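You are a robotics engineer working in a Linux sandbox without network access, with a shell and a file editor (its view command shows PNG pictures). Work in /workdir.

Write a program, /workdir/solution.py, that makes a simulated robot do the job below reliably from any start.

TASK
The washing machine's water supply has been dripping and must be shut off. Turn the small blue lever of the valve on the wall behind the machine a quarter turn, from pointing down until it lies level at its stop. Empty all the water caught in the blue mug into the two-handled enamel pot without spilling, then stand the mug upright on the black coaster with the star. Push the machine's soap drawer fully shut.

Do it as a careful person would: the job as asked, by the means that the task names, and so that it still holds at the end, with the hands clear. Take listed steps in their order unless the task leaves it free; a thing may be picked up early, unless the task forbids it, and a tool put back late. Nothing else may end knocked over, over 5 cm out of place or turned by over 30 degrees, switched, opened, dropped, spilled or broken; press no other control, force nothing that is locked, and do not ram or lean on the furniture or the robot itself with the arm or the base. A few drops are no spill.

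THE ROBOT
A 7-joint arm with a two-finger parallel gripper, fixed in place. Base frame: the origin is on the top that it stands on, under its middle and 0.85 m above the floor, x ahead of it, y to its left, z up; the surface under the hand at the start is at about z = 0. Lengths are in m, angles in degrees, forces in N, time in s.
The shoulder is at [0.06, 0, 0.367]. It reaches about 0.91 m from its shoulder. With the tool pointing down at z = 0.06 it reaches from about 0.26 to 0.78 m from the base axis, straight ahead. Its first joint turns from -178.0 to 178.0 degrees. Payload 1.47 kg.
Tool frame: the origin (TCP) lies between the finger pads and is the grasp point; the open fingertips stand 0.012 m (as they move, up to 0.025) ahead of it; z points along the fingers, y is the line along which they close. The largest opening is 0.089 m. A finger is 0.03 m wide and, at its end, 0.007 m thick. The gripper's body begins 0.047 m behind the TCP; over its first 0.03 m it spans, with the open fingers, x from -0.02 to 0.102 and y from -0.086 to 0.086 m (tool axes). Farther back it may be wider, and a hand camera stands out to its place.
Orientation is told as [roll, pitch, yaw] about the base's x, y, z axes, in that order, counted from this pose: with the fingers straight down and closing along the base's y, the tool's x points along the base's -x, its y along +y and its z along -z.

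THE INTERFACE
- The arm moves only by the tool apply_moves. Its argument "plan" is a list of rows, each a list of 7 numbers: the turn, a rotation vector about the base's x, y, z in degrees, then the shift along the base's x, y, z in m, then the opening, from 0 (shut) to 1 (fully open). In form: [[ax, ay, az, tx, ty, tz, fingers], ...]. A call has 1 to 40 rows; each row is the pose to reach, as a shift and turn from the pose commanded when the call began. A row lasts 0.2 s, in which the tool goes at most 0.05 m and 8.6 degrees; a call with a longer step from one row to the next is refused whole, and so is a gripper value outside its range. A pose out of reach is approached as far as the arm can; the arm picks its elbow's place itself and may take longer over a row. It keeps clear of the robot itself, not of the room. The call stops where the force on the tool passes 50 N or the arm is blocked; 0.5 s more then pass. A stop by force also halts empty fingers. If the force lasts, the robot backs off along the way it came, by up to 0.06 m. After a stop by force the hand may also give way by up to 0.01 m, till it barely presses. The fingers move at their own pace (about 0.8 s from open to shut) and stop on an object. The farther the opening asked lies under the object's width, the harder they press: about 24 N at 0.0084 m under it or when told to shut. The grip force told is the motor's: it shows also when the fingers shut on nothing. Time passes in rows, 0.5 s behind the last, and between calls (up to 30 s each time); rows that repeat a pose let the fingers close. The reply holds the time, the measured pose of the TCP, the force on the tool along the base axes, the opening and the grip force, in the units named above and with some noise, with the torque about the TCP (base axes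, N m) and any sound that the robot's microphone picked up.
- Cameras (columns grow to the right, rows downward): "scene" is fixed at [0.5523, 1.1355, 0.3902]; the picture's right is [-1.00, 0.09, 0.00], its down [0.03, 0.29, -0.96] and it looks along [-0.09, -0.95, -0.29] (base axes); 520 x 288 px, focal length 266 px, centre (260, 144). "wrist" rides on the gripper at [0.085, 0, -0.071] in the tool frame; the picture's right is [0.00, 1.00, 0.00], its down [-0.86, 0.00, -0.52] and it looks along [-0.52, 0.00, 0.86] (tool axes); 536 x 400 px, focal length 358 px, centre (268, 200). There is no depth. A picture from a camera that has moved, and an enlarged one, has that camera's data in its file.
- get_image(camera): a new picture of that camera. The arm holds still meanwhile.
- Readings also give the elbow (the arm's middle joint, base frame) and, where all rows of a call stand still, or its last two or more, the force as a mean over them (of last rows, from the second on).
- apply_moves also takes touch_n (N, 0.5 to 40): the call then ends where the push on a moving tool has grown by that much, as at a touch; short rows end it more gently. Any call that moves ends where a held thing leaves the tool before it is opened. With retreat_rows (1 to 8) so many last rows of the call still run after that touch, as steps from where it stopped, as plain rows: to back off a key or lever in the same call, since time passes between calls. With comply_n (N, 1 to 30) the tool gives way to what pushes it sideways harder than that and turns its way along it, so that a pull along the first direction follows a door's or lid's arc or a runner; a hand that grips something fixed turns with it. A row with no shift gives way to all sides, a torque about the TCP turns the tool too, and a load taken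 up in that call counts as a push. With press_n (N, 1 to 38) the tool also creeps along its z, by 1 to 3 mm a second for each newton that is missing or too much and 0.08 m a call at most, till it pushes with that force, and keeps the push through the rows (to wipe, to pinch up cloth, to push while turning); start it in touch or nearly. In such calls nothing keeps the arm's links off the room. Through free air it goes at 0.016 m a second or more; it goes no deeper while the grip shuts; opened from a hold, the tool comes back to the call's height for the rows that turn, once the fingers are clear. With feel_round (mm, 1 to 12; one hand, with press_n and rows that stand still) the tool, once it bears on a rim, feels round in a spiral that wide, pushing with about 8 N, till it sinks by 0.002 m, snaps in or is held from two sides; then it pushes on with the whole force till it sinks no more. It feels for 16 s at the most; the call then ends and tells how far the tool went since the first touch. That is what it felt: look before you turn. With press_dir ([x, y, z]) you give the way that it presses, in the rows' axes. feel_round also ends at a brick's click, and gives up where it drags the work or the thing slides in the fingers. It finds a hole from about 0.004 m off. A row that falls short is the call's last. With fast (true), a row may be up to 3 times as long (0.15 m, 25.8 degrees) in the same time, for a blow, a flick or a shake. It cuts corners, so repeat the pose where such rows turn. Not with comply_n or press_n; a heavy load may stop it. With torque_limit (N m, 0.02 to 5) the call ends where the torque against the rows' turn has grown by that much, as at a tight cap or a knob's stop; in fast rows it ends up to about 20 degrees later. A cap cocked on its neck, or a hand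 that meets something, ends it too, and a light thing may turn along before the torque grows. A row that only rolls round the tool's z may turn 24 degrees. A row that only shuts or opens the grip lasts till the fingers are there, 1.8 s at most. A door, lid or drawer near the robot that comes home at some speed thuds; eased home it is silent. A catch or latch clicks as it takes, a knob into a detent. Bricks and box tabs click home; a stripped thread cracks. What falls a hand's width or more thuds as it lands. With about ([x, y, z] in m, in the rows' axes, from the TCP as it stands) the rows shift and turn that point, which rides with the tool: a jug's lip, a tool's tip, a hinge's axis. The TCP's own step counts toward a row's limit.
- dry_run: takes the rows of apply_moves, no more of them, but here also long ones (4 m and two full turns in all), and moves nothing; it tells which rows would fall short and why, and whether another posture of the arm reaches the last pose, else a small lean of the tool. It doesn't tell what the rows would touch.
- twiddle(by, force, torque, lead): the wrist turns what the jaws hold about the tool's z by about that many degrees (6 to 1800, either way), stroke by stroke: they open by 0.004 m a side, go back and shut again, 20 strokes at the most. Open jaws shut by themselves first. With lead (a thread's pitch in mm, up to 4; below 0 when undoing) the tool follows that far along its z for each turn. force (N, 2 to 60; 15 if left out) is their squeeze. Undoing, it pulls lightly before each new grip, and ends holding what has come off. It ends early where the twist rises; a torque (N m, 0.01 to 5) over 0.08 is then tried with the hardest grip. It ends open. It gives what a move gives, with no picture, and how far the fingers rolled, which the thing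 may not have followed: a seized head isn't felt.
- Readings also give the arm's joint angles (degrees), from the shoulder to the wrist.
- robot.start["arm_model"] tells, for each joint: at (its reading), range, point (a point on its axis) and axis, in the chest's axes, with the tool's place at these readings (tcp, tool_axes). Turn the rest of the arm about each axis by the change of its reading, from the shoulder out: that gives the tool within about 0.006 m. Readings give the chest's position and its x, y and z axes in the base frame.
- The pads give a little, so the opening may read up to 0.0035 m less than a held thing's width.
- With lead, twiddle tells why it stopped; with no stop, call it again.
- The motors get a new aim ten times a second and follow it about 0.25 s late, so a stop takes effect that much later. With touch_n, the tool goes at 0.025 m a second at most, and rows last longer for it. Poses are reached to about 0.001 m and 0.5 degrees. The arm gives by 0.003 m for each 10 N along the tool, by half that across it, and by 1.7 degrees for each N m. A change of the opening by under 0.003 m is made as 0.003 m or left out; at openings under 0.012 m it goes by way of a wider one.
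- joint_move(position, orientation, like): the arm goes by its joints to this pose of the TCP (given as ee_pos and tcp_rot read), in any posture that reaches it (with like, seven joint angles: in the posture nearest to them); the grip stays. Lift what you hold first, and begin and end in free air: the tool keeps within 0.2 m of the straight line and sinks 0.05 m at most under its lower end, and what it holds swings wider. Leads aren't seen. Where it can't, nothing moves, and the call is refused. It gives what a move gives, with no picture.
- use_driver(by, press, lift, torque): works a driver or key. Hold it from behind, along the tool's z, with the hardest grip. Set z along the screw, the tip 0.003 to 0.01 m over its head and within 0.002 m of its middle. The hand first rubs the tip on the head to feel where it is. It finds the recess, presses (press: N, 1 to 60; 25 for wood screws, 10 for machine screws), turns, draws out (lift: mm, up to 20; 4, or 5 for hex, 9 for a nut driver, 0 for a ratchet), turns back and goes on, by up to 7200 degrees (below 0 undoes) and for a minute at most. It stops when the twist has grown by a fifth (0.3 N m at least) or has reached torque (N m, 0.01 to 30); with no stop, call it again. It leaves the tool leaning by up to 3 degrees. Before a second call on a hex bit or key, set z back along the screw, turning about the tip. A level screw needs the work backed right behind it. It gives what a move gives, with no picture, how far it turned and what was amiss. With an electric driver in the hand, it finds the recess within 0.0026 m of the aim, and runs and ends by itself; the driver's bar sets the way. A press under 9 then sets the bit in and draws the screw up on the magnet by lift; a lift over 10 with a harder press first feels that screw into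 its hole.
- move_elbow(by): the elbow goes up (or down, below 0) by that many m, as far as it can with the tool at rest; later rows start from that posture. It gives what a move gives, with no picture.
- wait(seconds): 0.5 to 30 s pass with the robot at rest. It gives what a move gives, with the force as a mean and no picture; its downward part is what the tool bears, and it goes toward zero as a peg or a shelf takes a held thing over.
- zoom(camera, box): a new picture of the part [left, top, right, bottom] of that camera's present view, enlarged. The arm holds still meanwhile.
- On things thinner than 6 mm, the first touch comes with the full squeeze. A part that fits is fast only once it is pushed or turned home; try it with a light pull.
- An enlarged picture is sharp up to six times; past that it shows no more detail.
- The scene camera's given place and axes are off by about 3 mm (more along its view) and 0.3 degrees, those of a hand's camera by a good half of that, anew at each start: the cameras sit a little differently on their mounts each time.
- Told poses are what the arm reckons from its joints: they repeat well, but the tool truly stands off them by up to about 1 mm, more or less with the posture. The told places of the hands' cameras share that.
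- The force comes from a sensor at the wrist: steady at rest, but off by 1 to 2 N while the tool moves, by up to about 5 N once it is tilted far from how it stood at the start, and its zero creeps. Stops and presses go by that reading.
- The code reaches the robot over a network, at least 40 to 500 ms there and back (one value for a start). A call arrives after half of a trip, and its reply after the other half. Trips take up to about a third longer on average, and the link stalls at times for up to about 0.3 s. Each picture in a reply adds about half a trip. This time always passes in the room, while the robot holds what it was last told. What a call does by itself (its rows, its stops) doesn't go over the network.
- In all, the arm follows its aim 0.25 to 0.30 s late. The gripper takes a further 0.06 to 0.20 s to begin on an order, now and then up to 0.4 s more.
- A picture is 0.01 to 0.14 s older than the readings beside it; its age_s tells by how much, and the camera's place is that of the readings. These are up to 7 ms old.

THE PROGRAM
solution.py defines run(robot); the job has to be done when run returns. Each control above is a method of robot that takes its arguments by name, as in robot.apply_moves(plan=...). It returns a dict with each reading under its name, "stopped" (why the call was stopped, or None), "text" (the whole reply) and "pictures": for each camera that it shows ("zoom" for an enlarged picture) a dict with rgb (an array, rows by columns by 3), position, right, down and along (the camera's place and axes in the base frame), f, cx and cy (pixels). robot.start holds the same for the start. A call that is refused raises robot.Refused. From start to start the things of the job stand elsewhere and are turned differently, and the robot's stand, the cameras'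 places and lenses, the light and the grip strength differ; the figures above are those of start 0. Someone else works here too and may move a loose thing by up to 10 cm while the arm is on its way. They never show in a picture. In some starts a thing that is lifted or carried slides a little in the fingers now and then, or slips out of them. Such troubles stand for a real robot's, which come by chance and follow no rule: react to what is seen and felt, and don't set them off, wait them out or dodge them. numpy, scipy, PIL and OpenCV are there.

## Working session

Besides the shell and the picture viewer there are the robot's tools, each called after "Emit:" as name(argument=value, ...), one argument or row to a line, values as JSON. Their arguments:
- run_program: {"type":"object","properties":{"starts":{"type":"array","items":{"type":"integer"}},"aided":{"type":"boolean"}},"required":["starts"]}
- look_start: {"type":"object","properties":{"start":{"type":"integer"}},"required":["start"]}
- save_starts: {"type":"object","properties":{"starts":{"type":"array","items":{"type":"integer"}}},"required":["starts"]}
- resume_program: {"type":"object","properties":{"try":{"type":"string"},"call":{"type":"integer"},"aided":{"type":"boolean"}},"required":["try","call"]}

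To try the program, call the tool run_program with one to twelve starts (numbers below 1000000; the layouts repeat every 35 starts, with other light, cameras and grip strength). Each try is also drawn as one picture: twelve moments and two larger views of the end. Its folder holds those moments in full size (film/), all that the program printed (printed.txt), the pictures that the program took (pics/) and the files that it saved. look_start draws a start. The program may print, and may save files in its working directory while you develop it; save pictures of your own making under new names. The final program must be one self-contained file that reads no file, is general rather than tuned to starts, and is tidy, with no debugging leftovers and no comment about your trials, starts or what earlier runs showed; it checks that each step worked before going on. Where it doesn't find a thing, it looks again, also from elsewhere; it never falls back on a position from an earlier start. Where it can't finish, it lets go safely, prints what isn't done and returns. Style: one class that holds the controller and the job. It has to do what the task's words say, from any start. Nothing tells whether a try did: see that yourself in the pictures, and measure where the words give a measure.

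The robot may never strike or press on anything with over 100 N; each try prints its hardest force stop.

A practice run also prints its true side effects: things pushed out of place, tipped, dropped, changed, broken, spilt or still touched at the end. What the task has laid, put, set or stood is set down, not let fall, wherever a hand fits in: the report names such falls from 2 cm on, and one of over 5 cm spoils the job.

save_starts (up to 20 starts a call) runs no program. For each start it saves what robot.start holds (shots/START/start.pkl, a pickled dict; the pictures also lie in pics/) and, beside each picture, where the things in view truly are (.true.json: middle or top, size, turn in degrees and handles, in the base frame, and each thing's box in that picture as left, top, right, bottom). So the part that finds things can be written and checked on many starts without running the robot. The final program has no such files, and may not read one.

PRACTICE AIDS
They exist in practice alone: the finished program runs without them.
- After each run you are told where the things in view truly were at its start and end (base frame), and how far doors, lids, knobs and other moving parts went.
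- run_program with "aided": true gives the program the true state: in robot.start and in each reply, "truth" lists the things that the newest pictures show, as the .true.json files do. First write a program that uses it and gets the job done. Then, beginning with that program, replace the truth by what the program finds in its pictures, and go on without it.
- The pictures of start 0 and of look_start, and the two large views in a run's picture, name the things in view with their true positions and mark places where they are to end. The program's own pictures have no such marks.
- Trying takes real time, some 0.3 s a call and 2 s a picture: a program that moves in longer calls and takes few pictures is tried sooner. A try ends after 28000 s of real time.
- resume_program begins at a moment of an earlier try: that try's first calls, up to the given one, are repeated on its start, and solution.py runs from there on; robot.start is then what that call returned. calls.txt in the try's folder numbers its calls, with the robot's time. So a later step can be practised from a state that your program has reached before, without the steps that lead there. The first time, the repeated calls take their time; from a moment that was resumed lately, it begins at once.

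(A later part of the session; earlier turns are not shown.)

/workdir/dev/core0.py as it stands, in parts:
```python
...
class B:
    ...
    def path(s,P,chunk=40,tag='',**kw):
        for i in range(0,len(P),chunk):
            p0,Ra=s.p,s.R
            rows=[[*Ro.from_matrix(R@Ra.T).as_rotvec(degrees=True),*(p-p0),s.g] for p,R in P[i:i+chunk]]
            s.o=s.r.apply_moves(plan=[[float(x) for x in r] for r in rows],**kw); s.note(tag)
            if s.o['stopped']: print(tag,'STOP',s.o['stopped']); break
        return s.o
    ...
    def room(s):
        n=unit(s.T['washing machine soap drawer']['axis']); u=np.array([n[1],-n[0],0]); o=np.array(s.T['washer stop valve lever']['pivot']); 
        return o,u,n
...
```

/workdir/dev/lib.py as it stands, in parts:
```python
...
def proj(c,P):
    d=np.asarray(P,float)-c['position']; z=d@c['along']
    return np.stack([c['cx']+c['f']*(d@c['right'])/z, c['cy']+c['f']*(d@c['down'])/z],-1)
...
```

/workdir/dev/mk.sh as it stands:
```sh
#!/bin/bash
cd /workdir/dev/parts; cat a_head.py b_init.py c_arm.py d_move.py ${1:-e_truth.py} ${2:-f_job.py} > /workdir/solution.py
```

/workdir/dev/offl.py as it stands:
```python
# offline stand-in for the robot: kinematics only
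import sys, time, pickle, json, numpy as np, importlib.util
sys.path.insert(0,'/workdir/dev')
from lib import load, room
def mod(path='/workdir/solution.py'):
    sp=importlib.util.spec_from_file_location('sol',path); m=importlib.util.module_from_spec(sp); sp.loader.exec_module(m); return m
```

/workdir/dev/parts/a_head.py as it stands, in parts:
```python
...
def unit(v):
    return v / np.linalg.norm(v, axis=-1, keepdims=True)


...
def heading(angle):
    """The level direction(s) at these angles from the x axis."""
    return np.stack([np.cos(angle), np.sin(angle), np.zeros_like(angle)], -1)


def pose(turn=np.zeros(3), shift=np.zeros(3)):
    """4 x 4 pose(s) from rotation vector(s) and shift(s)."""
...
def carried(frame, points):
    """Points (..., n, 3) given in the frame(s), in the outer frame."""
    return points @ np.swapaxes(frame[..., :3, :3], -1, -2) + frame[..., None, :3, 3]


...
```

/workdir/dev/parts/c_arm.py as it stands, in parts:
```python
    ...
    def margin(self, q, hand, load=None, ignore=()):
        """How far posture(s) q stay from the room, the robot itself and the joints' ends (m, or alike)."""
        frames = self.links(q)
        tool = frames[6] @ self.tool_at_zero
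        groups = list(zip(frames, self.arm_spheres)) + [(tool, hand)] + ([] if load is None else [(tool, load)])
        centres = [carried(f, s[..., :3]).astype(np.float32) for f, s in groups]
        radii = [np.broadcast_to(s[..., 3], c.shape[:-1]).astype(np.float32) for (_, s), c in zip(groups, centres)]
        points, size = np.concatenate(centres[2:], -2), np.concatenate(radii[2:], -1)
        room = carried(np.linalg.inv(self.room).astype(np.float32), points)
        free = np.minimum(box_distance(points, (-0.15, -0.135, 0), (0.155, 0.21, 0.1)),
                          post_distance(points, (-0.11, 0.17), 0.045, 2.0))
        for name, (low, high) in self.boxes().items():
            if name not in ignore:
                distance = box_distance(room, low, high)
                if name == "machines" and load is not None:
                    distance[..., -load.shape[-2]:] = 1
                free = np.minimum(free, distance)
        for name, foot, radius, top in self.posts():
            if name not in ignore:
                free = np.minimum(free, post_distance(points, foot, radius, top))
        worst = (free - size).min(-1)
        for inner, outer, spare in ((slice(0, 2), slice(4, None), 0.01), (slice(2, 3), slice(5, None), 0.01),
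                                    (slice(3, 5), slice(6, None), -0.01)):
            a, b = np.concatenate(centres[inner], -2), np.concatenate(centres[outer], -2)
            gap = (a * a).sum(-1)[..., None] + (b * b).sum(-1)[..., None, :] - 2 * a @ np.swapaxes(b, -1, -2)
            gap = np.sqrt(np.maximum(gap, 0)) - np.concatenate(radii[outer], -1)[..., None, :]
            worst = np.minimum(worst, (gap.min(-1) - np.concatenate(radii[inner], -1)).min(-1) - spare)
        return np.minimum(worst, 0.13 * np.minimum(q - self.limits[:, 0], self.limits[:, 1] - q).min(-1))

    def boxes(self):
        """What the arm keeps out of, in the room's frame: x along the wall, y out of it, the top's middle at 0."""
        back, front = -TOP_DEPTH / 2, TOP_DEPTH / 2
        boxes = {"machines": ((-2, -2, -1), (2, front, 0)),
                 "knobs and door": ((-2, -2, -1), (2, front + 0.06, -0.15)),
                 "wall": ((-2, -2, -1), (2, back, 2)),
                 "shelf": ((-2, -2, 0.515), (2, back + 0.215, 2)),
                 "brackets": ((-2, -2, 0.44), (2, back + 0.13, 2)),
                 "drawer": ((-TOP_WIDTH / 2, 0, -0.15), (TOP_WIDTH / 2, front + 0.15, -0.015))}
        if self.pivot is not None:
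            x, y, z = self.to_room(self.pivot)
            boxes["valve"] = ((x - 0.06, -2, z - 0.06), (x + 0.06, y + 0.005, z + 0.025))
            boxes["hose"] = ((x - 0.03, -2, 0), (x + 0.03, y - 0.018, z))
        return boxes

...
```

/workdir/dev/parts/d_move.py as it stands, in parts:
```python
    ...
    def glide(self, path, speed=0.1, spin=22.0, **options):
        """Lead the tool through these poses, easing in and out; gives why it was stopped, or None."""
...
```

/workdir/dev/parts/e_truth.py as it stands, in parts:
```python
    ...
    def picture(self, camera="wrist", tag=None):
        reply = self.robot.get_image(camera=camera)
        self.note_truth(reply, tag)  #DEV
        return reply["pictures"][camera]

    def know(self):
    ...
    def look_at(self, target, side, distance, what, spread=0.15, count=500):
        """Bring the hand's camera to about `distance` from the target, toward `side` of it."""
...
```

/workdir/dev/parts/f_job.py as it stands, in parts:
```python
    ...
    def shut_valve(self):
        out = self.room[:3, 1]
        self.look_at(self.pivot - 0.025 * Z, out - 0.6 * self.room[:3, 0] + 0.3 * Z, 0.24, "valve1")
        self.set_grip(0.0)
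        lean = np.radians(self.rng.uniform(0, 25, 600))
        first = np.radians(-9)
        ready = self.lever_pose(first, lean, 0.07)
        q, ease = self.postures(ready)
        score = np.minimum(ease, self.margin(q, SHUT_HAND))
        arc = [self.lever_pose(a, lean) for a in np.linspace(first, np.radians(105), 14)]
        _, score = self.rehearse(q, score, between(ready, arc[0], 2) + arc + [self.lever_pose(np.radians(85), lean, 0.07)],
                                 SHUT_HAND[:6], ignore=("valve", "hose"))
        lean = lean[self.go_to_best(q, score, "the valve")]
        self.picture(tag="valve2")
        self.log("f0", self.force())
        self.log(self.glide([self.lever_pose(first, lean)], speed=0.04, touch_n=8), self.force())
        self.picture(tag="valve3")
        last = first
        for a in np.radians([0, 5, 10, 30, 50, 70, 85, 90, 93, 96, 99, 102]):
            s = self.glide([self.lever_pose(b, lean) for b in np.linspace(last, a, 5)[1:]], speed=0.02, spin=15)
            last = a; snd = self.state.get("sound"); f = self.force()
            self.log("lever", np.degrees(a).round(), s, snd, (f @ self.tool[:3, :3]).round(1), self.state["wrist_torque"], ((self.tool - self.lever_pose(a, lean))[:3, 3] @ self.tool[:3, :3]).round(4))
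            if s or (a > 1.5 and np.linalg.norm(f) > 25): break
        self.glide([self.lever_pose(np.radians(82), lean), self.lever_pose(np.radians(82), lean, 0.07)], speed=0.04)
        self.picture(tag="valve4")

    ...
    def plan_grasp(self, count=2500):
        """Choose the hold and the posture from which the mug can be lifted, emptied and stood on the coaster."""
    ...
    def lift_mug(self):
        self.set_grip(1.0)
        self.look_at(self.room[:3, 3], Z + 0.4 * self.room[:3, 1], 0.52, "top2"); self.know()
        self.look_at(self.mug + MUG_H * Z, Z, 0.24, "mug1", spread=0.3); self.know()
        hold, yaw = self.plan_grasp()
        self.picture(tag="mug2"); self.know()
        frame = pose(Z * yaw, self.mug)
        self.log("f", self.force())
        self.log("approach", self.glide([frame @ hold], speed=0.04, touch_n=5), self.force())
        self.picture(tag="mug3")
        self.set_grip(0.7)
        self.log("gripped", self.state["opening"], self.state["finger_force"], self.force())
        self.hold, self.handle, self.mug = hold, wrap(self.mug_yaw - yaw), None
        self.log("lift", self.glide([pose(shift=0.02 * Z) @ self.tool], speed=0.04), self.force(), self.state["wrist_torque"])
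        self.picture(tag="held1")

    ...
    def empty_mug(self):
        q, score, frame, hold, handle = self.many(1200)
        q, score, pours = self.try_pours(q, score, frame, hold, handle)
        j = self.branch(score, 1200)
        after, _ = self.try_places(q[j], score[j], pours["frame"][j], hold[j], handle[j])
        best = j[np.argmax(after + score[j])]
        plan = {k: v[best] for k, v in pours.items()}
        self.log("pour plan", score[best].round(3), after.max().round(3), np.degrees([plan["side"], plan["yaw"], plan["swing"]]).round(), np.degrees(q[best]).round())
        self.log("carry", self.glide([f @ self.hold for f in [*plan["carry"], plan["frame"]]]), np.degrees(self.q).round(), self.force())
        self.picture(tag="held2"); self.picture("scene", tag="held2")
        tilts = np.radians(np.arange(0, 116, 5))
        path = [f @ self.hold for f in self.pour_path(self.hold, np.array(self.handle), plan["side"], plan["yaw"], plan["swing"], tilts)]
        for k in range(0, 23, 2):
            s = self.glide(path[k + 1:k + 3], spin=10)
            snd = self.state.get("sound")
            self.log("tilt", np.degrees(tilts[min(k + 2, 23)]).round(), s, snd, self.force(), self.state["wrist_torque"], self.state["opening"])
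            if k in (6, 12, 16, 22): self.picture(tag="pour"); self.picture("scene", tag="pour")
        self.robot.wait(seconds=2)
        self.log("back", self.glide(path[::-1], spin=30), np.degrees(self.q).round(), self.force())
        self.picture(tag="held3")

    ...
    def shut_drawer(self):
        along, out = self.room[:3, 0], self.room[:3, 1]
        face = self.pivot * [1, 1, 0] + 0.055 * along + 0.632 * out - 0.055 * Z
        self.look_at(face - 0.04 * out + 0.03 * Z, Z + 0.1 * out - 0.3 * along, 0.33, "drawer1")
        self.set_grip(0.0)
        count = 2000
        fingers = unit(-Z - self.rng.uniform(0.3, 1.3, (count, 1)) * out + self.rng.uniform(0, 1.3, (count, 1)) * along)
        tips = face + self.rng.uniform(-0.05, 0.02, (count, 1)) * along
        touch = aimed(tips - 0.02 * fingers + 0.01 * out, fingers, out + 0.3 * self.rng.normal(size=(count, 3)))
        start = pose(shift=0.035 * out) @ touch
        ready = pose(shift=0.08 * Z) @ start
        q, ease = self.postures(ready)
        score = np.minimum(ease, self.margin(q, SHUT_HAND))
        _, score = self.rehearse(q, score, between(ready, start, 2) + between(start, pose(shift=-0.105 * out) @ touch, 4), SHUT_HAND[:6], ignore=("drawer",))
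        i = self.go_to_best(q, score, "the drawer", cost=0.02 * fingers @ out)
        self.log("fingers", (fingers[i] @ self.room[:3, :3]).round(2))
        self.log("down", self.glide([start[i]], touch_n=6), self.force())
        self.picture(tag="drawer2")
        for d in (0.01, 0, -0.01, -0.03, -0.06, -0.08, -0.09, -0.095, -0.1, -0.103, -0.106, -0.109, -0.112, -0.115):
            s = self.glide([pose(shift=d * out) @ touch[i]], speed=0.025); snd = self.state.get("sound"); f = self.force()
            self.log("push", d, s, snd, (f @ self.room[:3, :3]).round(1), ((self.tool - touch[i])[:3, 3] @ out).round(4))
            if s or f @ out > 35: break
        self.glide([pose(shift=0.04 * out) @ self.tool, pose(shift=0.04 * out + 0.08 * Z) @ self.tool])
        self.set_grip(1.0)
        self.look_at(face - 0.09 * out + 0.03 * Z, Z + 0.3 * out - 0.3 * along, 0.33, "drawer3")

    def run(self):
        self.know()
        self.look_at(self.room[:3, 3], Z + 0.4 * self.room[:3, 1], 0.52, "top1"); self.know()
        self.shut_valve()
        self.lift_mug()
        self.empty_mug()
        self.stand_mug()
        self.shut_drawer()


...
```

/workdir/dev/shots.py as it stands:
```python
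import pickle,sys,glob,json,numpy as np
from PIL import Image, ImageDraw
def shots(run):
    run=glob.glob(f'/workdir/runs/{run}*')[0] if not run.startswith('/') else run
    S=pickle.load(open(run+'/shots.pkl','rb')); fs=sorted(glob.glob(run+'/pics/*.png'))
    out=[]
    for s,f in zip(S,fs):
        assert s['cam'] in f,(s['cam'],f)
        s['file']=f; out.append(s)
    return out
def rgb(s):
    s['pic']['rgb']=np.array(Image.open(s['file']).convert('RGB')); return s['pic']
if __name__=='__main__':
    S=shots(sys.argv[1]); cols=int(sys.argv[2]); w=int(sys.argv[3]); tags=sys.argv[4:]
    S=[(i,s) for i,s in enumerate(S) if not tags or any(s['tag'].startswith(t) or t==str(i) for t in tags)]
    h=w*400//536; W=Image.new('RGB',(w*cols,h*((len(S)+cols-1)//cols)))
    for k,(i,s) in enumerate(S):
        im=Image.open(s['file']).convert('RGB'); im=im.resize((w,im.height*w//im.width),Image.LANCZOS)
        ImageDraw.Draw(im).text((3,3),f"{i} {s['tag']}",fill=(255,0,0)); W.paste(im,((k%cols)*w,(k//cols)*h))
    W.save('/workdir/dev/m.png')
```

View /workdir/dev/m.png

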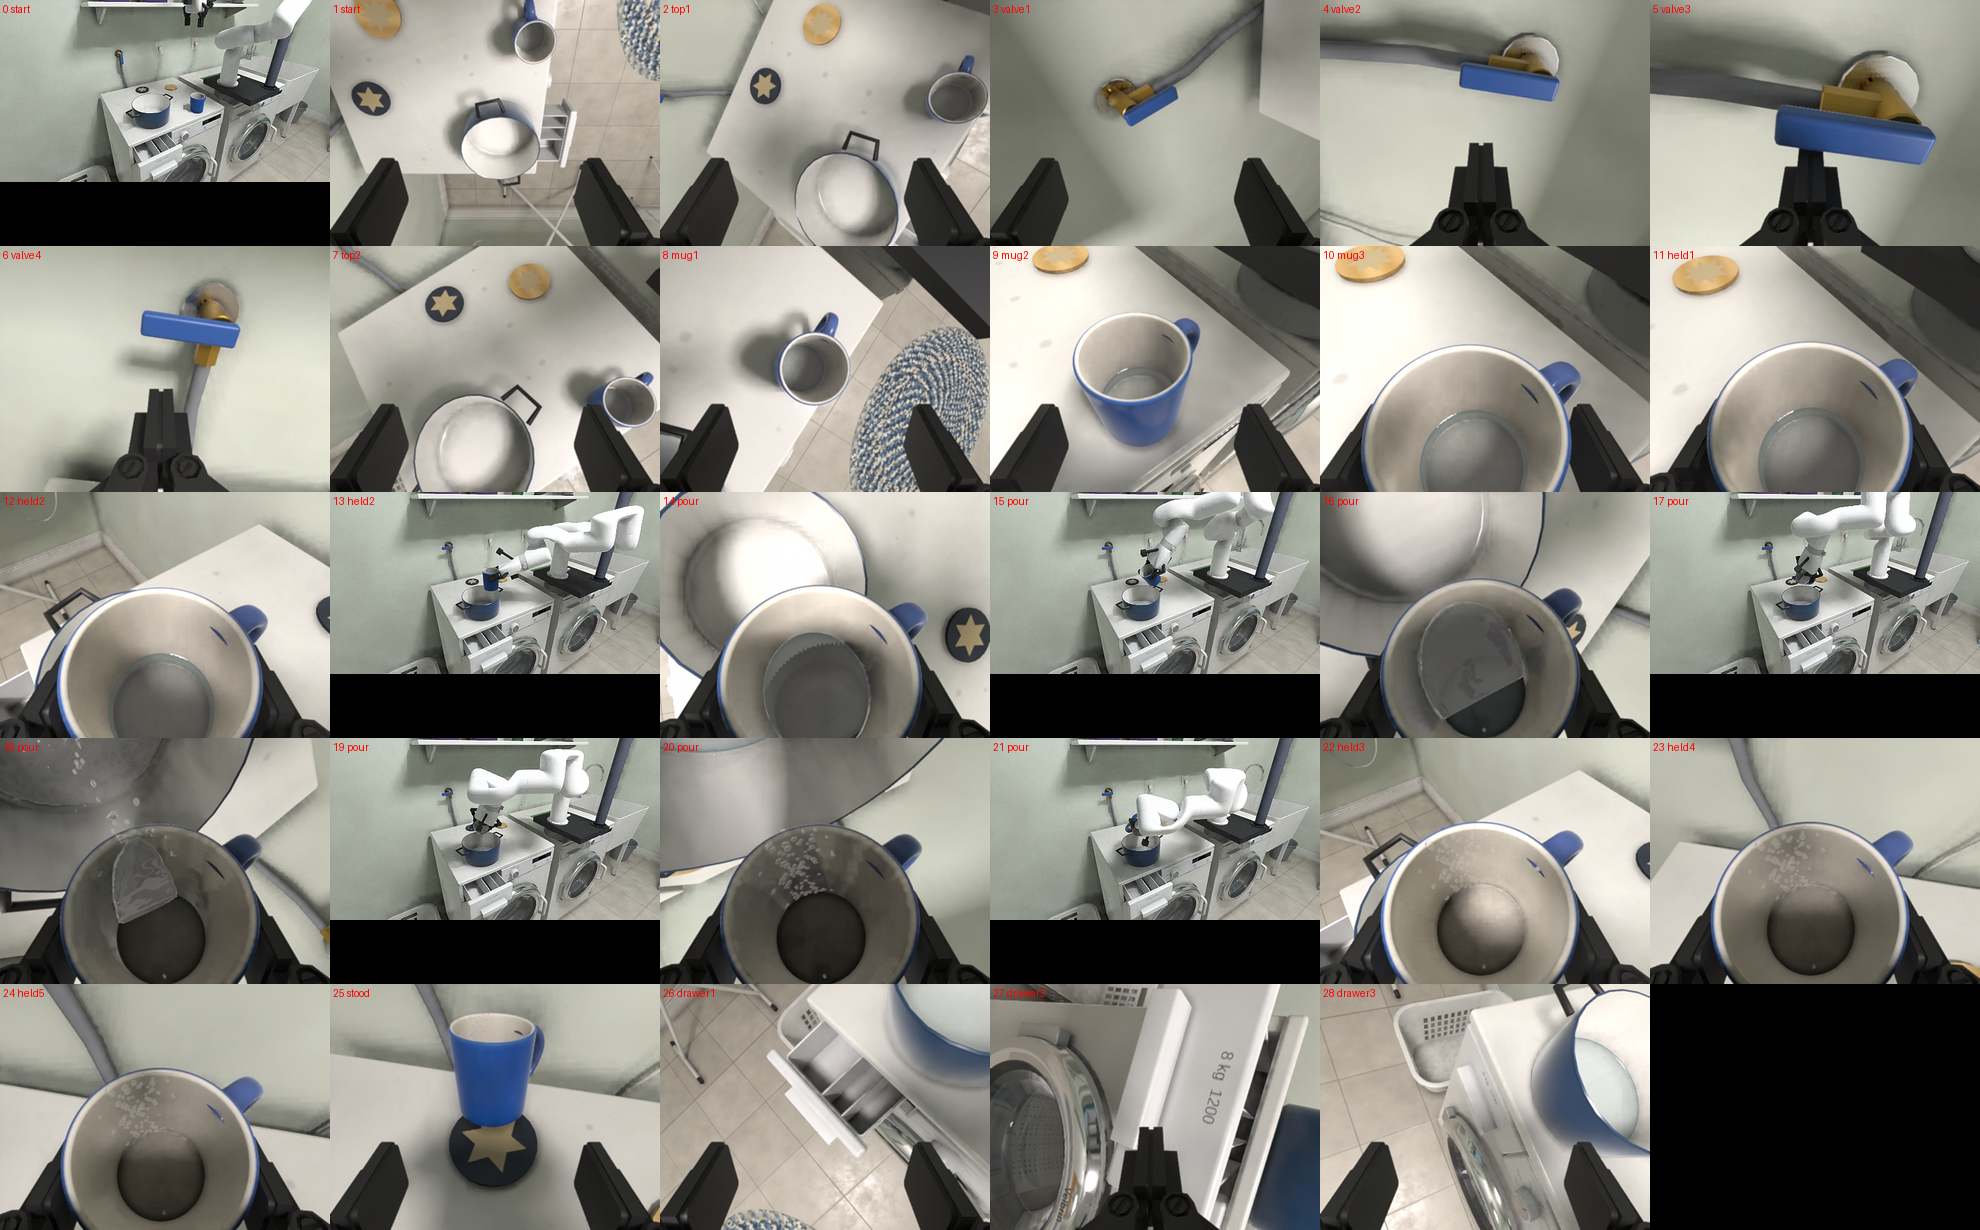

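```bash
cd /workdir/dev; cat > rim1.py <<'E'
from shots import *
from lib import *
from offl import mod
from scipy import ndimage, optimize
m=mod(); np.set_printoptions(precision=4,suppress=True,linewidth=200)
def blue(rgb):
    f=cv2.GaussianBlur(rgb.astype(np.float32),(0,0),0.8)
    return (f[...,2]-f[...,0])/(f[...,2]+f[...,0]+20)
def samp(im,uv): return ndimage.map_coordinates(im,[uv[...,1]-0.5,uv[...,0]-0.5],order=1,cval=np.nan)
A=np.linspace(0,2*np.pi,120,endpoint=False)
def fit(c,tool,x0,R=0.038,show=None):
    B=blue(c['rgb'])
    def ring(x):
        fr=tool@m.pose([0,x[3],0],x[:3]); return proj(c,m.carried(fr,R*m.heading(A)))
    x=np.array(x0)
    for w in (40,15,6):
        uv=ring(x); n=m.unit(uv-uv.mean(0)); t=np.arange(-w,w+.1,0.5)
        pr=samp(B,uv[:,None]+t[:,None]*n[:,None]); g=np.nan_to_num(pr[:,4:]-pr[:,:-4],nan=-1); k=g.argmax(1); ok=g.max(1)>0.06
        pt=uv+t[k+2][:,None]*n
        r=optimize.least_squares(lambda x:((ring(x)-pt)*n).sum(1)[ok],x,loss='cauchy',f_scale=w/8,x_scale=[1,1,1,20]); x=r.x
    return x,ok.sum(),np.median(np.abs(r.fun)),pt[ok],ring(x)
S=shots(sys.argv[1]); tiles=[]
for i,s in enumerate(S):
    if s['cam']!='wrist' or not(s['tag'][:4] in('held','pour') or s['tag']=='mug3'): continue
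    hold=s['hold'] if s['hold'] is not None else S[i+1]['hold']
    rim=np.linalg.inv(hold)@m.pose(shift=0.095*m.Z)
    flip=np.diag([-1.,-1,1,1]) if rim[1,1]<0 else np.eye(4); rim=rim@flip
    x0=[*rim[:3,3],np.arctan2(rim[0,2],rim[2,2])]
    c=rgb(s); x,n,e,pt,rg=fit(c,s['tool'],x0)
    print(i,s['tag'],(x[:3]-x0[:3]),np.degrees(x[3]-x0[3]).round(1),n,e.round(2))
E
python3 rim1.py 008; cd ..; python3 dev/shots.py 008 3 536 11 22 25
```

```text
10 mug3 [ 0.0027 -0.0068 -0.0009] -2.4 53 0.22
11 held1 [ 0.0036 -0.0016  0.0013] -3.0 57 0.23
12 held2 [ 0.0033 -0.0012  0.0004] -1.1 57 0.46
14 pour [ 0.0028 -0.0013  0.0005] -0.9 59 0.63
16 pour [ 0.0025 -0.002   0.0023] 7.6 77 0.56
18 pour [ 0.0025 -0.0019  0.0028] 6.2 73 0.52
20 pour [ 0.0027 -0.0022  0.0028] 6.8 63 0.39
22 held3 [ 0.0033 -0.0011  0.0019] 10.8 89 0.47
23 held4 [ 0.0035 -0.0013  0.0026] 9.2 89 0.49
24 held5 [ 0.0037 -0.0015  0.0026] 9.3 93 0.42
```

View /workdir/dev/m.png

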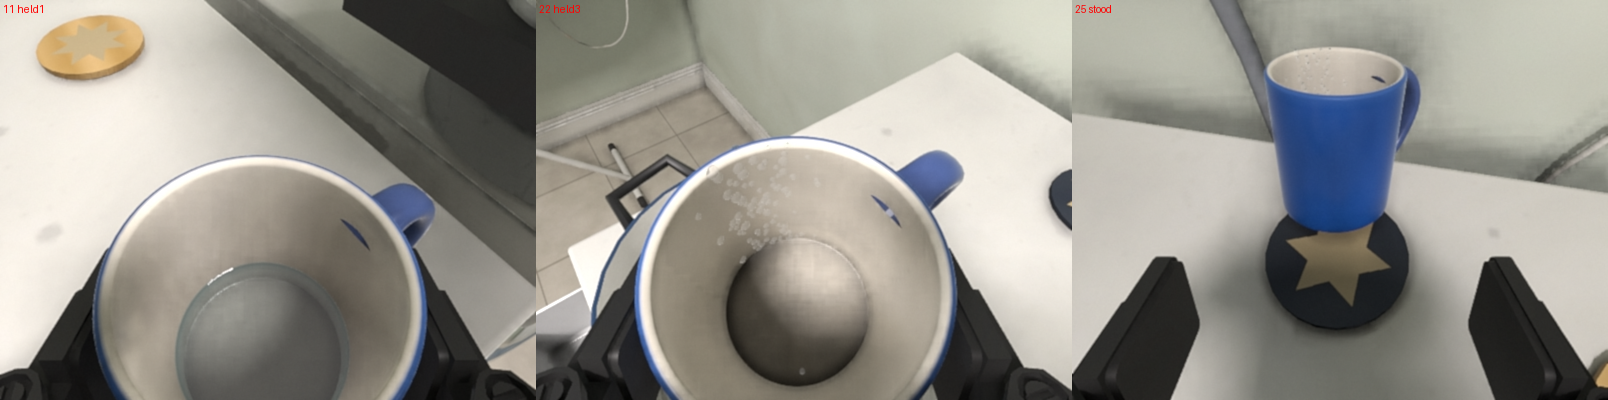

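```bash
cd /workdir/dev/parts; python3 - <<'E'
s=open('f_job.py').read()
s=s.replace('''for a in np.radians([0, 5, 10, 30, 50, 70, 85, 90, 93, 96, 99, 102]):''','''for a in np.radians([5, 45, 85, 93, 98]):''')
s=s.replace('''for d in (0.01, 0, -0.01, -0.03, -0.06, -0.08, -0.09, -0.095, -0.1, -0.103, -0.106, -0.109, -0.112, -0.115):''','''for d in (-0.02, -0.08, -0.1, -0.105, -0.11, -0.115):''')
s=s.replace('''snd = self.state.get("sound")''','''snd = [l for l in self.state["text"].split("\\n") if "ound" in l or "hear" in l]''')
s=s.replace('''        for k in range(0, 23, 2):
            s = self.glide(path[k + 1:k + 3], spin=10)''','''        for k in range(0, 23, 4):
            s = self.glide(path[k + 1:k + 5], spin=10)''').replace("tilts[min(k + 2, 23)]","tilts[min(k + 4, 23)]")
s=s.replace('''if k in (6, 12, 16, 22): self.picture(tag="pour"); self.picture("scene", tag="pour")''','''self.picture(tag="pour")''')
s=s.replace('''        hold, yaw = self.plan_grasp()''','''        self.mug = self.mug - 0.006 * heading(self.mug_yaw)
        hold, yaw = self.plan_grasp()''').replace('''self.picture(tag="mug2"); self.know()''','''self.picture(tag="mug2"); self.know(); self.mug = self.mug - 0.006 * heading(self.mug_yaw)''')
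s=s.replace('''        self.shut_valve()
''','''        self.look_at(np.array([0.12, 0.16, 0.1]), Z + 0.5 * X + 0.5 * Y, 0.3, "plate")
        self.look_at(self.room[:3, 3] + 0.33 * self.room[:3, 1], Z + 0.1 * self.room[:3, 1], 0.5, "front")
        self.shut_valve()
''')
open('f_job.py','w').write(s)
s=open('c_arm.py').read()
s=s.replace('''"wall": ((-2, -2, -1), (2, back, 2)),''','''"wall": ((-2, -2, -1), (2, back - 0.02, 2)),
                 "plugs": ((-2, -2, 0.2), (2, back + 0.005, 0.3)),''')
s=s.replace('''if name == "machines" and load''','''if name in ("machines", "hose") and load''')
open('c_arm.py','w').write(s)
E
../mk.sh
```

```text
(no output)
```

Emit:
run_program(
  starts=[0,5,11,20,29,32],
  aided=true,
)

```text
start 0: the program ran to its end; ended at 235 s after 120 calls; force stops 0; side effects: none; picture: runs/009_start0/film.png
truly, at the start (base frame, m): washer stop valve lever middle [0.758, 0.134, 0.226], turned to 0.0 degrees (shut 0.0, open 90.0); mug middle [0.327, 0.213, 0.048], turned 104.0 degrees; enamel dye pot middle [0.652, 0.251, 0.05], turned -38.0 degrees; powdered coaster middle [0.535, 0.061, 0.004], turned -45.0 degrees; washing machine soap drawer middle [0.412, 0.558, -0.08], slid to 0.1 (shut 0.0, open 0.2); laundry detergent middle [0.559, 0.021, 0.692], turned -135.0 degrees
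truly, at the end (base frame, m): washer stop valve lever middle [0.775, 0.151, 0.25], turned to 90.0 degrees (shut 0.0, open 90.0); mug middle [0.532, 0.052, 0.056], turned -159.0 degrees; enamel dye pot middle [0.652, 0.251, 0.05], turned -38.0 degrees; powdered coaster middle [0.535, 0.061, 0.004], turned -45.0 degrees; washing machine soap drawer middle [0.482, 0.487, -0.08], slid to 0.0 (shut 0.0, open 0.2); washing machine program dial middle [0.29, 0.424, -0.073], turned to -0.0 degrees (shut 0.0, open 315.0)
truly, parts that move: washer stop valve lever turns from 0 (shut) to 90 (open) degrees: 0 at the start, 0 to 90 on the way, 90 at the end; washing machine soap drawer slides from 0 (shut) to 200 (open) mm: 100 at the start, -0 to 100 on the way, 0 at the end; washing machine program dial turns from 0 (shut) to 315 (open) degrees: -0 at the start, -0 to -0 on the way, -0 at the end; tumble dryer water tank slides from 0 (shut) to 200 (open) mm: 0 at the start, 0 to 0 on the way, 0 at the end; washing machine door turns from 0 (shut) to 130 (open) degrees: 0 at the start, 0 to 0 on the way, 0 at the end

start 5: the program ran to its end; ended at 215 s after 108 calls; force stops 0; side effects: tea mug tipped; tea mug was dropped, not set down; picture: runs/009_start5/film.png
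truly, at the start (base frame, m): washer stop valve lever middle [0.722, 0.098, 0.226], turned to 0.0 degrees (shut 0.0, open 90.0); mug middle [0.242, 0.197, 0.048], turned 128.0 degrees; enamel dye pot middle [0.524, 0.398, 0.05], turned 117.0 degrees; powdered coaster middle [0.555, 0.062, 0.004], turned 154.0 degrees; washing machine soap drawer middle [0.377, 0.522, -0.08], slid to 0.1 (shut 0.0, open 0.2)
truly, at the end (base frame, m): washer stop valve lever middle [0.739, 0.115, 0.25], turned to 90.0 degrees (shut 0.0, open 90.0); mug middle [0.513, 0.417, 0.06], turned 164.0 degrees; enamel dye pot middle [0.522, 0.419, 0.05], turned 109.0 degrees; powdered coaster middle [0.555, 0.062, 0.004], turned 154.0 degrees; washing machine soap drawer middle [0.447, 0.451, -0.08], slid to 0.0 (shut 0.0, open 0.2); washing machine program dial middle [0.255, 0.388, -0.073], turned to -0.0 degrees (shut 0.0, open 315.0)
truly, parts that move: washer stop valve lever turns from 0 (shut) to 90 (open) degrees: 0 at the start, 0 to 90 on the way, 90 at the end; washing machine soap drawer slides from 0 (shut) to 200 (open) mm: 100 at the start, -0 to 100 on the way, 0 at the end; washing machine program dial turns from 0 (shut) to 315 (open) degrees: -0 at the start, -0 to -0 on the way, -0 at the end; tumble dryer water tank slides from 0 (shut) to 200 (open) mm: 0 at the start, 0 to 0 on the way, 0 at the end; washing machine door turns from 0 (shut) to 130 (open) degrees: 0 at the start, 0 to 0 on the way, 0 at the end

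start 11: the program ran to its end; ended at 223 s after 123 calls; force stops 0; side effects: none; picture: runs/009_start11/film.png
truly, at the start (base frame, m): washer stop valve lever middle [0.133, -0.758, 0.226], turned to 0.0 degrees (shut 0.0, open 90.0); mug middle [0.165, -0.234, 0.048], turned 99.0 degrees; enamel dye pot middle [0.436, -0.521, 0.05], turned -150.0 degrees; powdered coaster middle [0.152, -0.689, 0.004], turned -99.0 degrees; washing machine soap drawer middle [0.557, -0.412, -0.08], slid to 0.1 (shut 0.0, open 0.2)
truly, at the end (base frame, m): washer stop valve lever middle [0.15, -0.775, 0.25], turned to 90.0 degrees (shut 0.0, open 90.0); mug middle [0.136, -0.696, 0.056], turned -146.0 degrees; enamel dye pot middle [0.436, -0.521, 0.05], turned -150.0 degrees; powdered coaster middle [0.152, -0.689, 0.004], turned -99.0 degrees; washing machine soap drawer middle [0.487, -0.483, -0.08], slid to -0.0 (shut 0.0, open 0.2); washing machine program dial middle [0.424, -0.29, -0.073], turned to -0.0 degrees (shut 0.0, open 315.0)
truly, parts that move: washer stop valve lever turns from 0 (shut) to 90 (open) degrees: 0 at the start, 0 to 90 on the way, 90 at the end; washing machine soap drawer slides from 0 (shut) to 200 (open) mm: 100 at the start, -0 to 100 on the way, -0 at the end; tumble dryer program dial turns from 0 (shut) to 315 (open) degrees: -0 at the start, -0 to -0 on the way, -0 at the end; washing machine program dial turns from 0 (shut) to 315 (open) degrees: -0 at the start, -0 to -0 on the way, -0 at the end; tumble dryer water tank slides from 0 (shut) to 200 (open) mm: 0 at the start, 0 to 0 on the way, 0 at the end; washing machine door turns from 0 (shut) to 130 (open) degrees: 0 at the start, 0 to 0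 on the way, 0 at the end

start 20: the program ran to its end; ended at 192 s after 116 calls; force stops 1, the hardest at 55 N; side effects: none; picture: runs/009_start20/film.png
truly, at the start (base frame, m): washer stop valve lever middle [0.098, -0.722, 0.226], turned to 0.0 degrees (shut 0.0, open 90.0); mug middle [0.014, -0.458, 0.048], turned -166.0 degrees; enamel dye pot middle [0.247, -0.301, 0.05], turned 47.0 degrees; powdered coaster middle [0.084, -0.599, 0.004], turned -95.0 degrees; washing machine soap drawer middle [0.522, -0.377, -0.08], slid to 0.1 (shut 0.0, open 0.2)
truly, at the end (base frame, m): washer stop valve lever middle [0.115, -0.739, 0.249], turned to 87.3 degrees (shut 0.0, open 90.0); mug middle [0.071, -0.614, 0.056], turned -129.0 degrees; enamel dye pot middle [0.247, -0.301, 0.05], turned 47.0 degrees; powdered coaster middle [0.084, -0.599, 0.004], turned -95.0 degrees; washing machine soap drawer middle [0.451, -0.447, -0.08], slid to 0.0 (shut 0.0, open 0.2); washing machine program dial middle [0.388, -0.255, -0.073], turned to -0.0 degrees (shut 0.0, open 315.0)
truly, parts that move: washer stop valve lever turns from 0 (shut) to 90 (open) degrees: 0 at the start, 0 to 90 on the way, 87.3 at the end; washing machine soap drawer slides from 0 (shut) to 200 (open) mm: 100 at the start, -0 to 100 on the way, 0 at the end; washing machine program dial turns from 0 (shut) to 315 (open) degrees: -0 at the start, -0 to -0 on the way, -0 at the end; tumble dryer program dial turns from 0 (shut) to 315 (open) degrees: -0 at the start, -0 to -0 on the way, -0 at the end; tumble dryer water tank slides from 0 (shut) to 200 (open) mm: 0 at the start, 0 to 0 on the way, 0 at the end; washing machine power button slides from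 0 (shut) to 2 (open) mm: -0 at the start, -0 to -0 on the way, -0 at the end; washing machine start button slides from 0 (shut) to 2 (open) mm: -0 at the start, -0 to -0 on the way, -0 at the end; washing machine door turns from 0 (shut) to 130 (open) degrees: 0 at the start, 0 to 0 on the way, 0 at the end

start 29: the program ran to its end; ended at 223 s after 123 calls; force stops 0; side effects: none; picture: runs/009_start29/film.png
truly, at the start (base frame, m): washer stop valve lever middle [0.098, -0.722, 0.226], turned to 0.0 degrees (shut 0.0, open 90.0); mug middle [0.006, -0.292, 0.048], turned 32.0 degrees; enamel dye pot middle [0.26, -0.458, 0.05], turned -75.0 degrees; powdered coaster middle [0.129, -0.679, 0.004], turned 15.0 degrees; washing machine soap drawer middle [0.522, -0.377, -0.08], slid to 0.1 (shut 0.0, open 0.2)
truly, at the end (base frame, m): washer stop valve lever middle [0.115, -0.739, 0.25], turned to 90.0 degrees (shut 0.0, open 90.0); mug middle [0.121, -0.675, 0.056], turned 106.0 degrees; enamel dye pot middle [0.26, -0.458, 0.05], turned -75.0 degrees; powdered coaster middle [0.129, -0.679, 0.004], turned 15.0 degrees; washing machine soap drawer middle [0.452, -0.447, -0.08], slid to 0.0 (shut 0.0, open 0.2); washing machine program dial middle [0.389, -0.255, -0.073], turned to -0.0 degrees (shut 0.0, open 315.0)
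truly, parts that move: washer stop valve lever turns from 0 (shut) to 90 (open) degrees: 0 at the start, 0 to 90 on the way, 90 at the end; washing machine soap drawer slides from 0 (shut) to 200 (open) mm: 100 at the start, -0 to 100 on the way, 0 at the end; washing machine program dial turns from 0 (shut) to 315 (open) degrees: -0 at the start, -0 to -0 on the way, -0 at the end; tumble dryer program dial turns from 0 (shut) to 315 (open) degrees: -0 at the start, -0 to -0 on the way, -0 at the end; tumble dryer water tank slides from 0 (shut) to 200 (open) mm: 0 at the start, 0 to 0 on the way, 0 at the end; washing machine door turns from 0 (shut) to 130 (open) degrees: 0 at the start, 0 to 0 on the way, 0 at the end

start 32: the program crashed; ended at 55 s after 36 calls; force stops 0; side effects: none; picture: runs/009_start32/film.png
truly, at the start (base frame, m): washer stop valve lever middle [0.758, 0.133, 0.226], turned to 0.0 degrees (shut 0.0, open 90.0); mug middle [0.201, 0.196, 0.048], turned 173.0 degrees; enamel dye pot middle [0.402, 0.353, 0.05], turned -42.0 degrees; powdered coaster middle [0.706, 0.116, 0.004], turned -160.0 degrees; washing machine soap drawer middle [0.412, 0.557, -0.08], slid to 0.1 (shut 0.0, open 0.2)
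truly, at the end (base frame, m): washer stop valve lever middle [0.775, 0.15, 0.25], turned to 90.0 degrees (shut 0.0, open 90.0); mug middle [0.201, 0.196, 0.048], turned 173.0 degrees; enamel dye pot middle [0.402, 0.353, 0.05], turned -42.0 degrees; powdered coaster middle [0.706, 0.116, 0.004], turned -160.0 degrees; washing machine soap drawer middle [0.412, 0.557, -0.08], slid to 0.1 (shut 0.0, open 0.2); washing machine program dial middle [0.29, 0.424, -0.073], turned to -0.0 degrees (shut 0.0, open 315.0); powdered coaster middle [0.473, 0.049, 0.004], turned -45.0 degrees; tumble dryer water tank middle [0.005, 0.05, -0.082], slid to 0.0 (shut 0.0, open 0.2)
truly, parts that move: washer stop valve lever turns from 0 (shut) to 90 (open) degrees: 0 at the start, 0 to 90 on the way, 90 at the end; washing machine soap drawer slides from 0 (shut) to 200 (open) mm: 100 at the start, 100 to 100 on the way, 100 at the end; washing machine program dial turns from 0 (shut) to 315 (open) degrees: -0 at the start, -0 to -0 on the way, -0 at the end; tumble dryer water tank slides from 0 (shut) to 200 (open) mm: 0 at the start, 0 to 0 on the way, 0 at the end
Traceback (most recent call last):
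  File "solution.py", line 676, in run
    LaundryJob(robot).run()
    ~~~~~~~~~~~~~~~~~~~~~^^
  File "solution.py", line 669, in run
    self.lift_mug()
    ~~~~~~~~~~~~~^^
  File "solution.py", line 581, in lift_mug
    hold, yaw = self.plan_grasp()
                ~~~~~~~~~~~~~~~^^
  File "solution.py", line 571, in plan_grasp
    raise Trouble("no hold of the mug lets the arm empty it")
<run_path>.Trouble: no hold of the mug lets the arm empty it
```

```bash
cd /workdir; for r in runs/009*; do echo $r; grep -aE "lever|push|tilt|gripped|lift|pitch|down|off|refus" $r/dev.txt | sed 's/None//g; s/\[\]//; s/stopped in row//; s/the commanded pose.*got//; s/the commanded pose.*one//' | awk '{$1=""; print}' | cut -c1-62 | paste -sd'|' | sed 's/  */ /g'; done
```

```text
runs/009_start0
 lever 5.0 [-4.7 0.9 -1.1] [-0.01, -0.01, -0.01] [-0.0031 0. 0| lever 45.0 [-3.3 3.2 -0.6] [0.03, -0.04, -0.02] [-0.002 -0.00| lever 85.0 [-5.6 2. 0.7] [0.07, 0.02, 0.01] [ 0.0014 -0.0036 | lever 93.0 [-10.4 -1.9 -1.6] [0.02, 0.19, 0.04] [-0.0039 -0.0| lever 98.0 [-15. -2.3 -1.4] [0.06, 0.34, 0.13] [-0.008 -0.000| pitch 42.0 handle -144.0| gripped 0.0784 23.6 [ 2. -0.5 2.3]| lift [ 0. -0.1 -3.9] [0.03, -0.03, 0.0]| tilt 20.0 [-0.1 0. -3.8] [-0.02, -0.01, 0.0] 0.0784| tilt 40.0 [-0.1 0.1 -3.7] [-0.07, 0.02, 0.0] 0.0784| tilt 60.0 [-0.3 -0.2 -3.7] [-0.06, 0.02, 0.01] 0.0784| tilt 80.0 [-0.2 0.1 -3.1] [-0.09, 0.07, -0.03] 0.0784| tilt 100.0 [-0.2 0.1 -2.8] [-0.06, 0.1, -0.01] 0.0784| tilt 115.0 [ 0.1 0. -2.9] [-0.04, 0.1, 0.01] 0.0784| down 10: the force on the tool changed by as much as was aske| hop off [ 96. 57. -65. 143. -50. -54. 82.] [ 98. 63. -68. 142| down [-0.2 -0.1 -0.1]| push -0.02 [ 0.4 1.3 -0.4] -0.0196| push -0.08 [-1.1 1.5 -0.2] -0.0802| push -0.1 [-1. 1.4 -0.4] -0.0998| push -0.105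 ['heard: click'] [-0.3 0.1 -0.1] -0.1055| push -0.11 [-0.3 4.2 -1.1] -0.1069| push -0.115 [ 2. 11.3 -2.9] -0.1071
runs/009_start11
 hop off [ 44. -2. -27. 128. 16. 90. -108.] [ 52. -2. -35. 128| hop off [ 49. 0. -20. 130. 21. 92. -106.] [ 58. 0. -30. 130. | lever 5.0 [-7. 1. -3.2] [-0.02, 0.08, -0.12] [-0.0041 0.0012 | lever 45.0 [-7.4 3.1 -1. ] [-0.12, 0.04, -0.05] [-0.0037 -0.0| lever 85.0 [-7.5 4.1 -0. ] [0.0, -0.04, -0.04] [-0.0033 -0.00| lever 93.0 [-12.6 1.9 2.4] [0.2, -0.08, 0.02] [-0.0043 -0.002| lever 98.0 [-18.7 0.6 5.6] [0.42, -0.13, 0.15] [-0.008 -0.000| pitch 25.0 handle -43.0| gripped 0.0771 21.3 [ 0.5 -1.7 3.3]| lift [ 1.2 0.7 -2.9] [-0.14, -0.01, 0.16]| tilt 20.0 [ 0.1 0.2 -3.8] [-0.06, -0.01, 0.0] 0.0771| tilt 40.0 [ 0.6 0. -4.5] [-0.12, 0.04, -0.06] 0.0771| tilt 60.0 [-0.2 -0.3 -4.4] [-0.06, -0.09, 0.0] 0.0771| tilt 80.0 [-0.3 0.2 -4.1] [-0.09, -0.09, 0.03] 0.0771| tilt 100.0 [-0.5 -0.3 -3.9] [-0.04, -0.1, 0.05] 0.0771| tilt 115.0 [-1.1 0.4 -3.5] [-0.01, -0.11, 0.13] 0.0771| down 11: the force on the tool changed by as much as was aske| hop off [ 8. 68. -86. 136. -19. -53. 91.] [ 8. 73. -89. 135. | down [-0.2 -0.1 -0.8]| push -0.02 [-0.8 1.1 -0.9] -0.0197| push -0.08 [-0.2 1.3 -1.1] -0.0799| push -0.1 [-0.6 0.7 -1.3] -0.1004| push -0.105 ['heard: click'] [-0.4 0.1 -0.9] -0.1046| push -0.11 [-1. 6.1 -1. ] -0.1055| push -0.115 [-2.5 13.4 -0.7] -0.1055
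runs/009_start20
 lever 5.0 [-3.1 -2.1 -2.8] [-0.17, 0.25, -0.33] [-0.0038 0.00| lever 45.0 [-4.2 0.5 -1.1] [-0.23, 0.2, -0.46] [-0.0024 -0.00| lever 85.0 [-8.1 0.4 0.3] [-0.18, 0.14, -0.31] [-0.0028 -0.00| lever 93.0 [-12.7 0.8 0.6] [-0.06, 0.1, -0.34] [-0.0053 -0.00| lever 98.0 [-19.7 -1.1 3.2] [-0.02, 0.12, -0.37] [-0.0095 0.0| pitch 27.0 handle 51.0| gripped 0.0784 27.5 [ 0.5 -0.8 2.4]| lift [-0.9 0.1 -3.3] [0.0, -0.14, -0.01]| tilt 20.0 [ 1.4 -0.4 -4.9] [-0.02, 0.24, -0.15] 0.0784| tilt 40.0 [ 0.6 0.1 -4.2] [-0.01, 0.15, -0.03] 0.0784| tilt 60.0 [ 1. 0. -4.6] [0.0, 0.22, -0.06] 0.0784| tilt 80.0 [ 0.9 -0.2 -4. ] [0.04, 0.19, -0.07] 0.0784| tilt 100.0 [ 1.7 -0.4 -4.6] [-0.02, 0.21, -0.18] 0.0784| tilt 115.0 [ 1.8 -0.6 -5.2] [-0.12, 0.16, -0.23] 0.0784| down 12: the force on the tool changed by as much as was aske| down [ 1.9 -0.5 -1.5]| push -0.02 [ 1.8 2.9 -1.7] -0.0198| push -0.08 [ 1.7 3.3 -2. ] -0.0809| push -0.1 [ 2.1 1.4 -1.5] -0.0997| push -0.105 [ 2.1 2.3 -3. ] -0.1047| push -0.11 ['heard: click'] [ 1.6 1.3 -1.7] -0.1101| push -0.115 [ 0.9 5.3 -2.1] -0.1124
runs/009_start29
 hop off [-49. -5. 116. 128. -2. 88. 103.] [-56. -4. 123. 129.| lever 5.0 [-4.9 1.3 -1.8] [0.08, -0.07, 0.13] [-0.0023 -0.000| lever 45.0 [-4.6 1.3 0.3] [0.1, -0.13, 0.05] [-0.0019 -0.0007| lever 85.0 [-4.9 2.4 -0.4] [0.11, -0.18, 0.06] [ 0. -0.0024 -| lever 93.0 [-8.4 -3.6 1.6] [0.31, -0.16, 0.15] [-0.0045 -0.00| lever 98.0 [-20. -5.1 3.5] [0.5, -0.25, 0.28] [-0.0086 0.0008| pitch 42.0 handle -144.0| gripped 0.0784 24.7 [ 1.6 -0.7 1.6]| lift [ 0.8 0.4 -3.4] [0.0, -0.02, 0.07]| tilt 20.0 [ 1. 0.5 -3.3] [0.0, 0.0, 0.03] 0.0784| tilt 40.0 [ 0.7 0.7 -3.3] [-0.05, -0.05, 0.06] 0.0784| tilt 60.0 [ 0.8 0.9 -3.5] [-0.06, -0.07, 0.11] 0.0784| tilt 80.0 [ 0.8 0.8 -3. ] [0.01, -0.11, 0.1] 0.0784| tilt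 100.0 [ 0.5 1.1 -2.5] [0.09, -0.17, 0.18] 0.0784| tilt 115.0 [ 0.7 0.9 -2.6] [0.12, -0.16, 0.12] 0.0784| down 12: the force on the tool changed by as much as was aske| down [ 0.5 0.3 -0.1]| push -0.02 [-0.7 2.3 -0.1] -0.0195| push -0.08 [0.4 1.7 0.4] -0.0797| push -0.1 [-0.6 2.8 -0.1] -0.1| push -0.105 [0.2 1.2 0.1] -0.1058| push -0.11 ['heard: click'] [0.3 2.7 0.4] -0.1093| push -0.115 [ 1.1 6.4 -0.2] -0.1102
runs/009_start32
 lever 5.0 [-3.9 1.1 -1.1] [0.02, 0.01, -0.04] [-0.0019 -0.000| lever 45.0 [-2.8 2.5 -0.8] [0.0, -0.02, -0.05] [-0.0015 -0.00| lever 85.0 [-7.7 0.1 1.4] [0.02, 0.0, 0.02] [ 0.0011 -0.0025 | lever 93.0 [-12.3 -2.6 2.2] [0.06, 0.25, 0.03] [-0.0044 -0.00| lever 98.0 [-19. -1.3 3.6] [0.13, 0.41, 0.14] [-0.0084 -0. -0
runs/009_start5
 hop off [ 46. 3. -14. 129. 21. 91. -101.] [ 38. 3. -6. 129. 2| hop off [ 48. 1. -9. 121. -23. 61. -108.] [ 55. 1. -16. 121. | lever 5.0 [-6.6 1.1 -3.1] [-0.07, -0.05, 0.0] [-0.004 0.0007 | lever 45.0 [-4.6 5.1 0.4] [0.03, 0.05, -0.06] [-0.0028 -0.000| lever 85.0 [-6.1 2.5 1.1] [0.05, 0.09, -0.06] [-0.0025 -0.003| lever 93.0 [-14.2 -1. 0.8] [0.07, 0.31, 0.12] [-0.0042 -0.002| lever 98.0 [-15.6 -3.3 2.5] [0.06, 0.36, 0.16] [-0.0082 -0.00| pitch 47.0 handle -135.0| gripped 0.0749 27.6 [ 0.9 -0.5 5.6]| lift [-0.3 -0.4 -4. ] [0.11, -0.09, 0.05]| tilt 20.0 [-0.3 -0.3 -4.1] [0.01, 0.0, 0.02] 0.0749| tilt 40.0 15: the held thing left the tool; [-0.9 -1.7 0. ] [| tilt 60.0 [-0.3 0. 0. ] [0.0, -0.01, -0.01] 0.0624| tilt 80.0 [-0.5 -0.1 -0.4] [0.02, -0.04, 0.0] 0.0624| tilt 100.0 [-0.3 0. -0.4] [-0.01, -0.03, 0.01] 0.0624| tilt 115.0 [-0.5 0.1 -0.3] [-0.02, -0.02, 0.02] 0.0624| down [ 5.548e-01 6.170e-02 -3.000e-04] [-0.8 -0.1 -0.1]| down [-0.5 0.2 -0.4]| push -0.02 [ 0.7 2.1 -0.1] -0.0197| push -0.08 [0.4 1.7 0. ] -0.0797| push -0.1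 [-0.5 1.5 -0.4] -0.0998| push -0.105 [-0.5 0.8 -0.3] -0.1055| push -0.11 ['heard: click'] [ 0.4 3.6 -1.5] -0.1087| push -0.115 [-2.1 7.6 1. ] -0.1097
```

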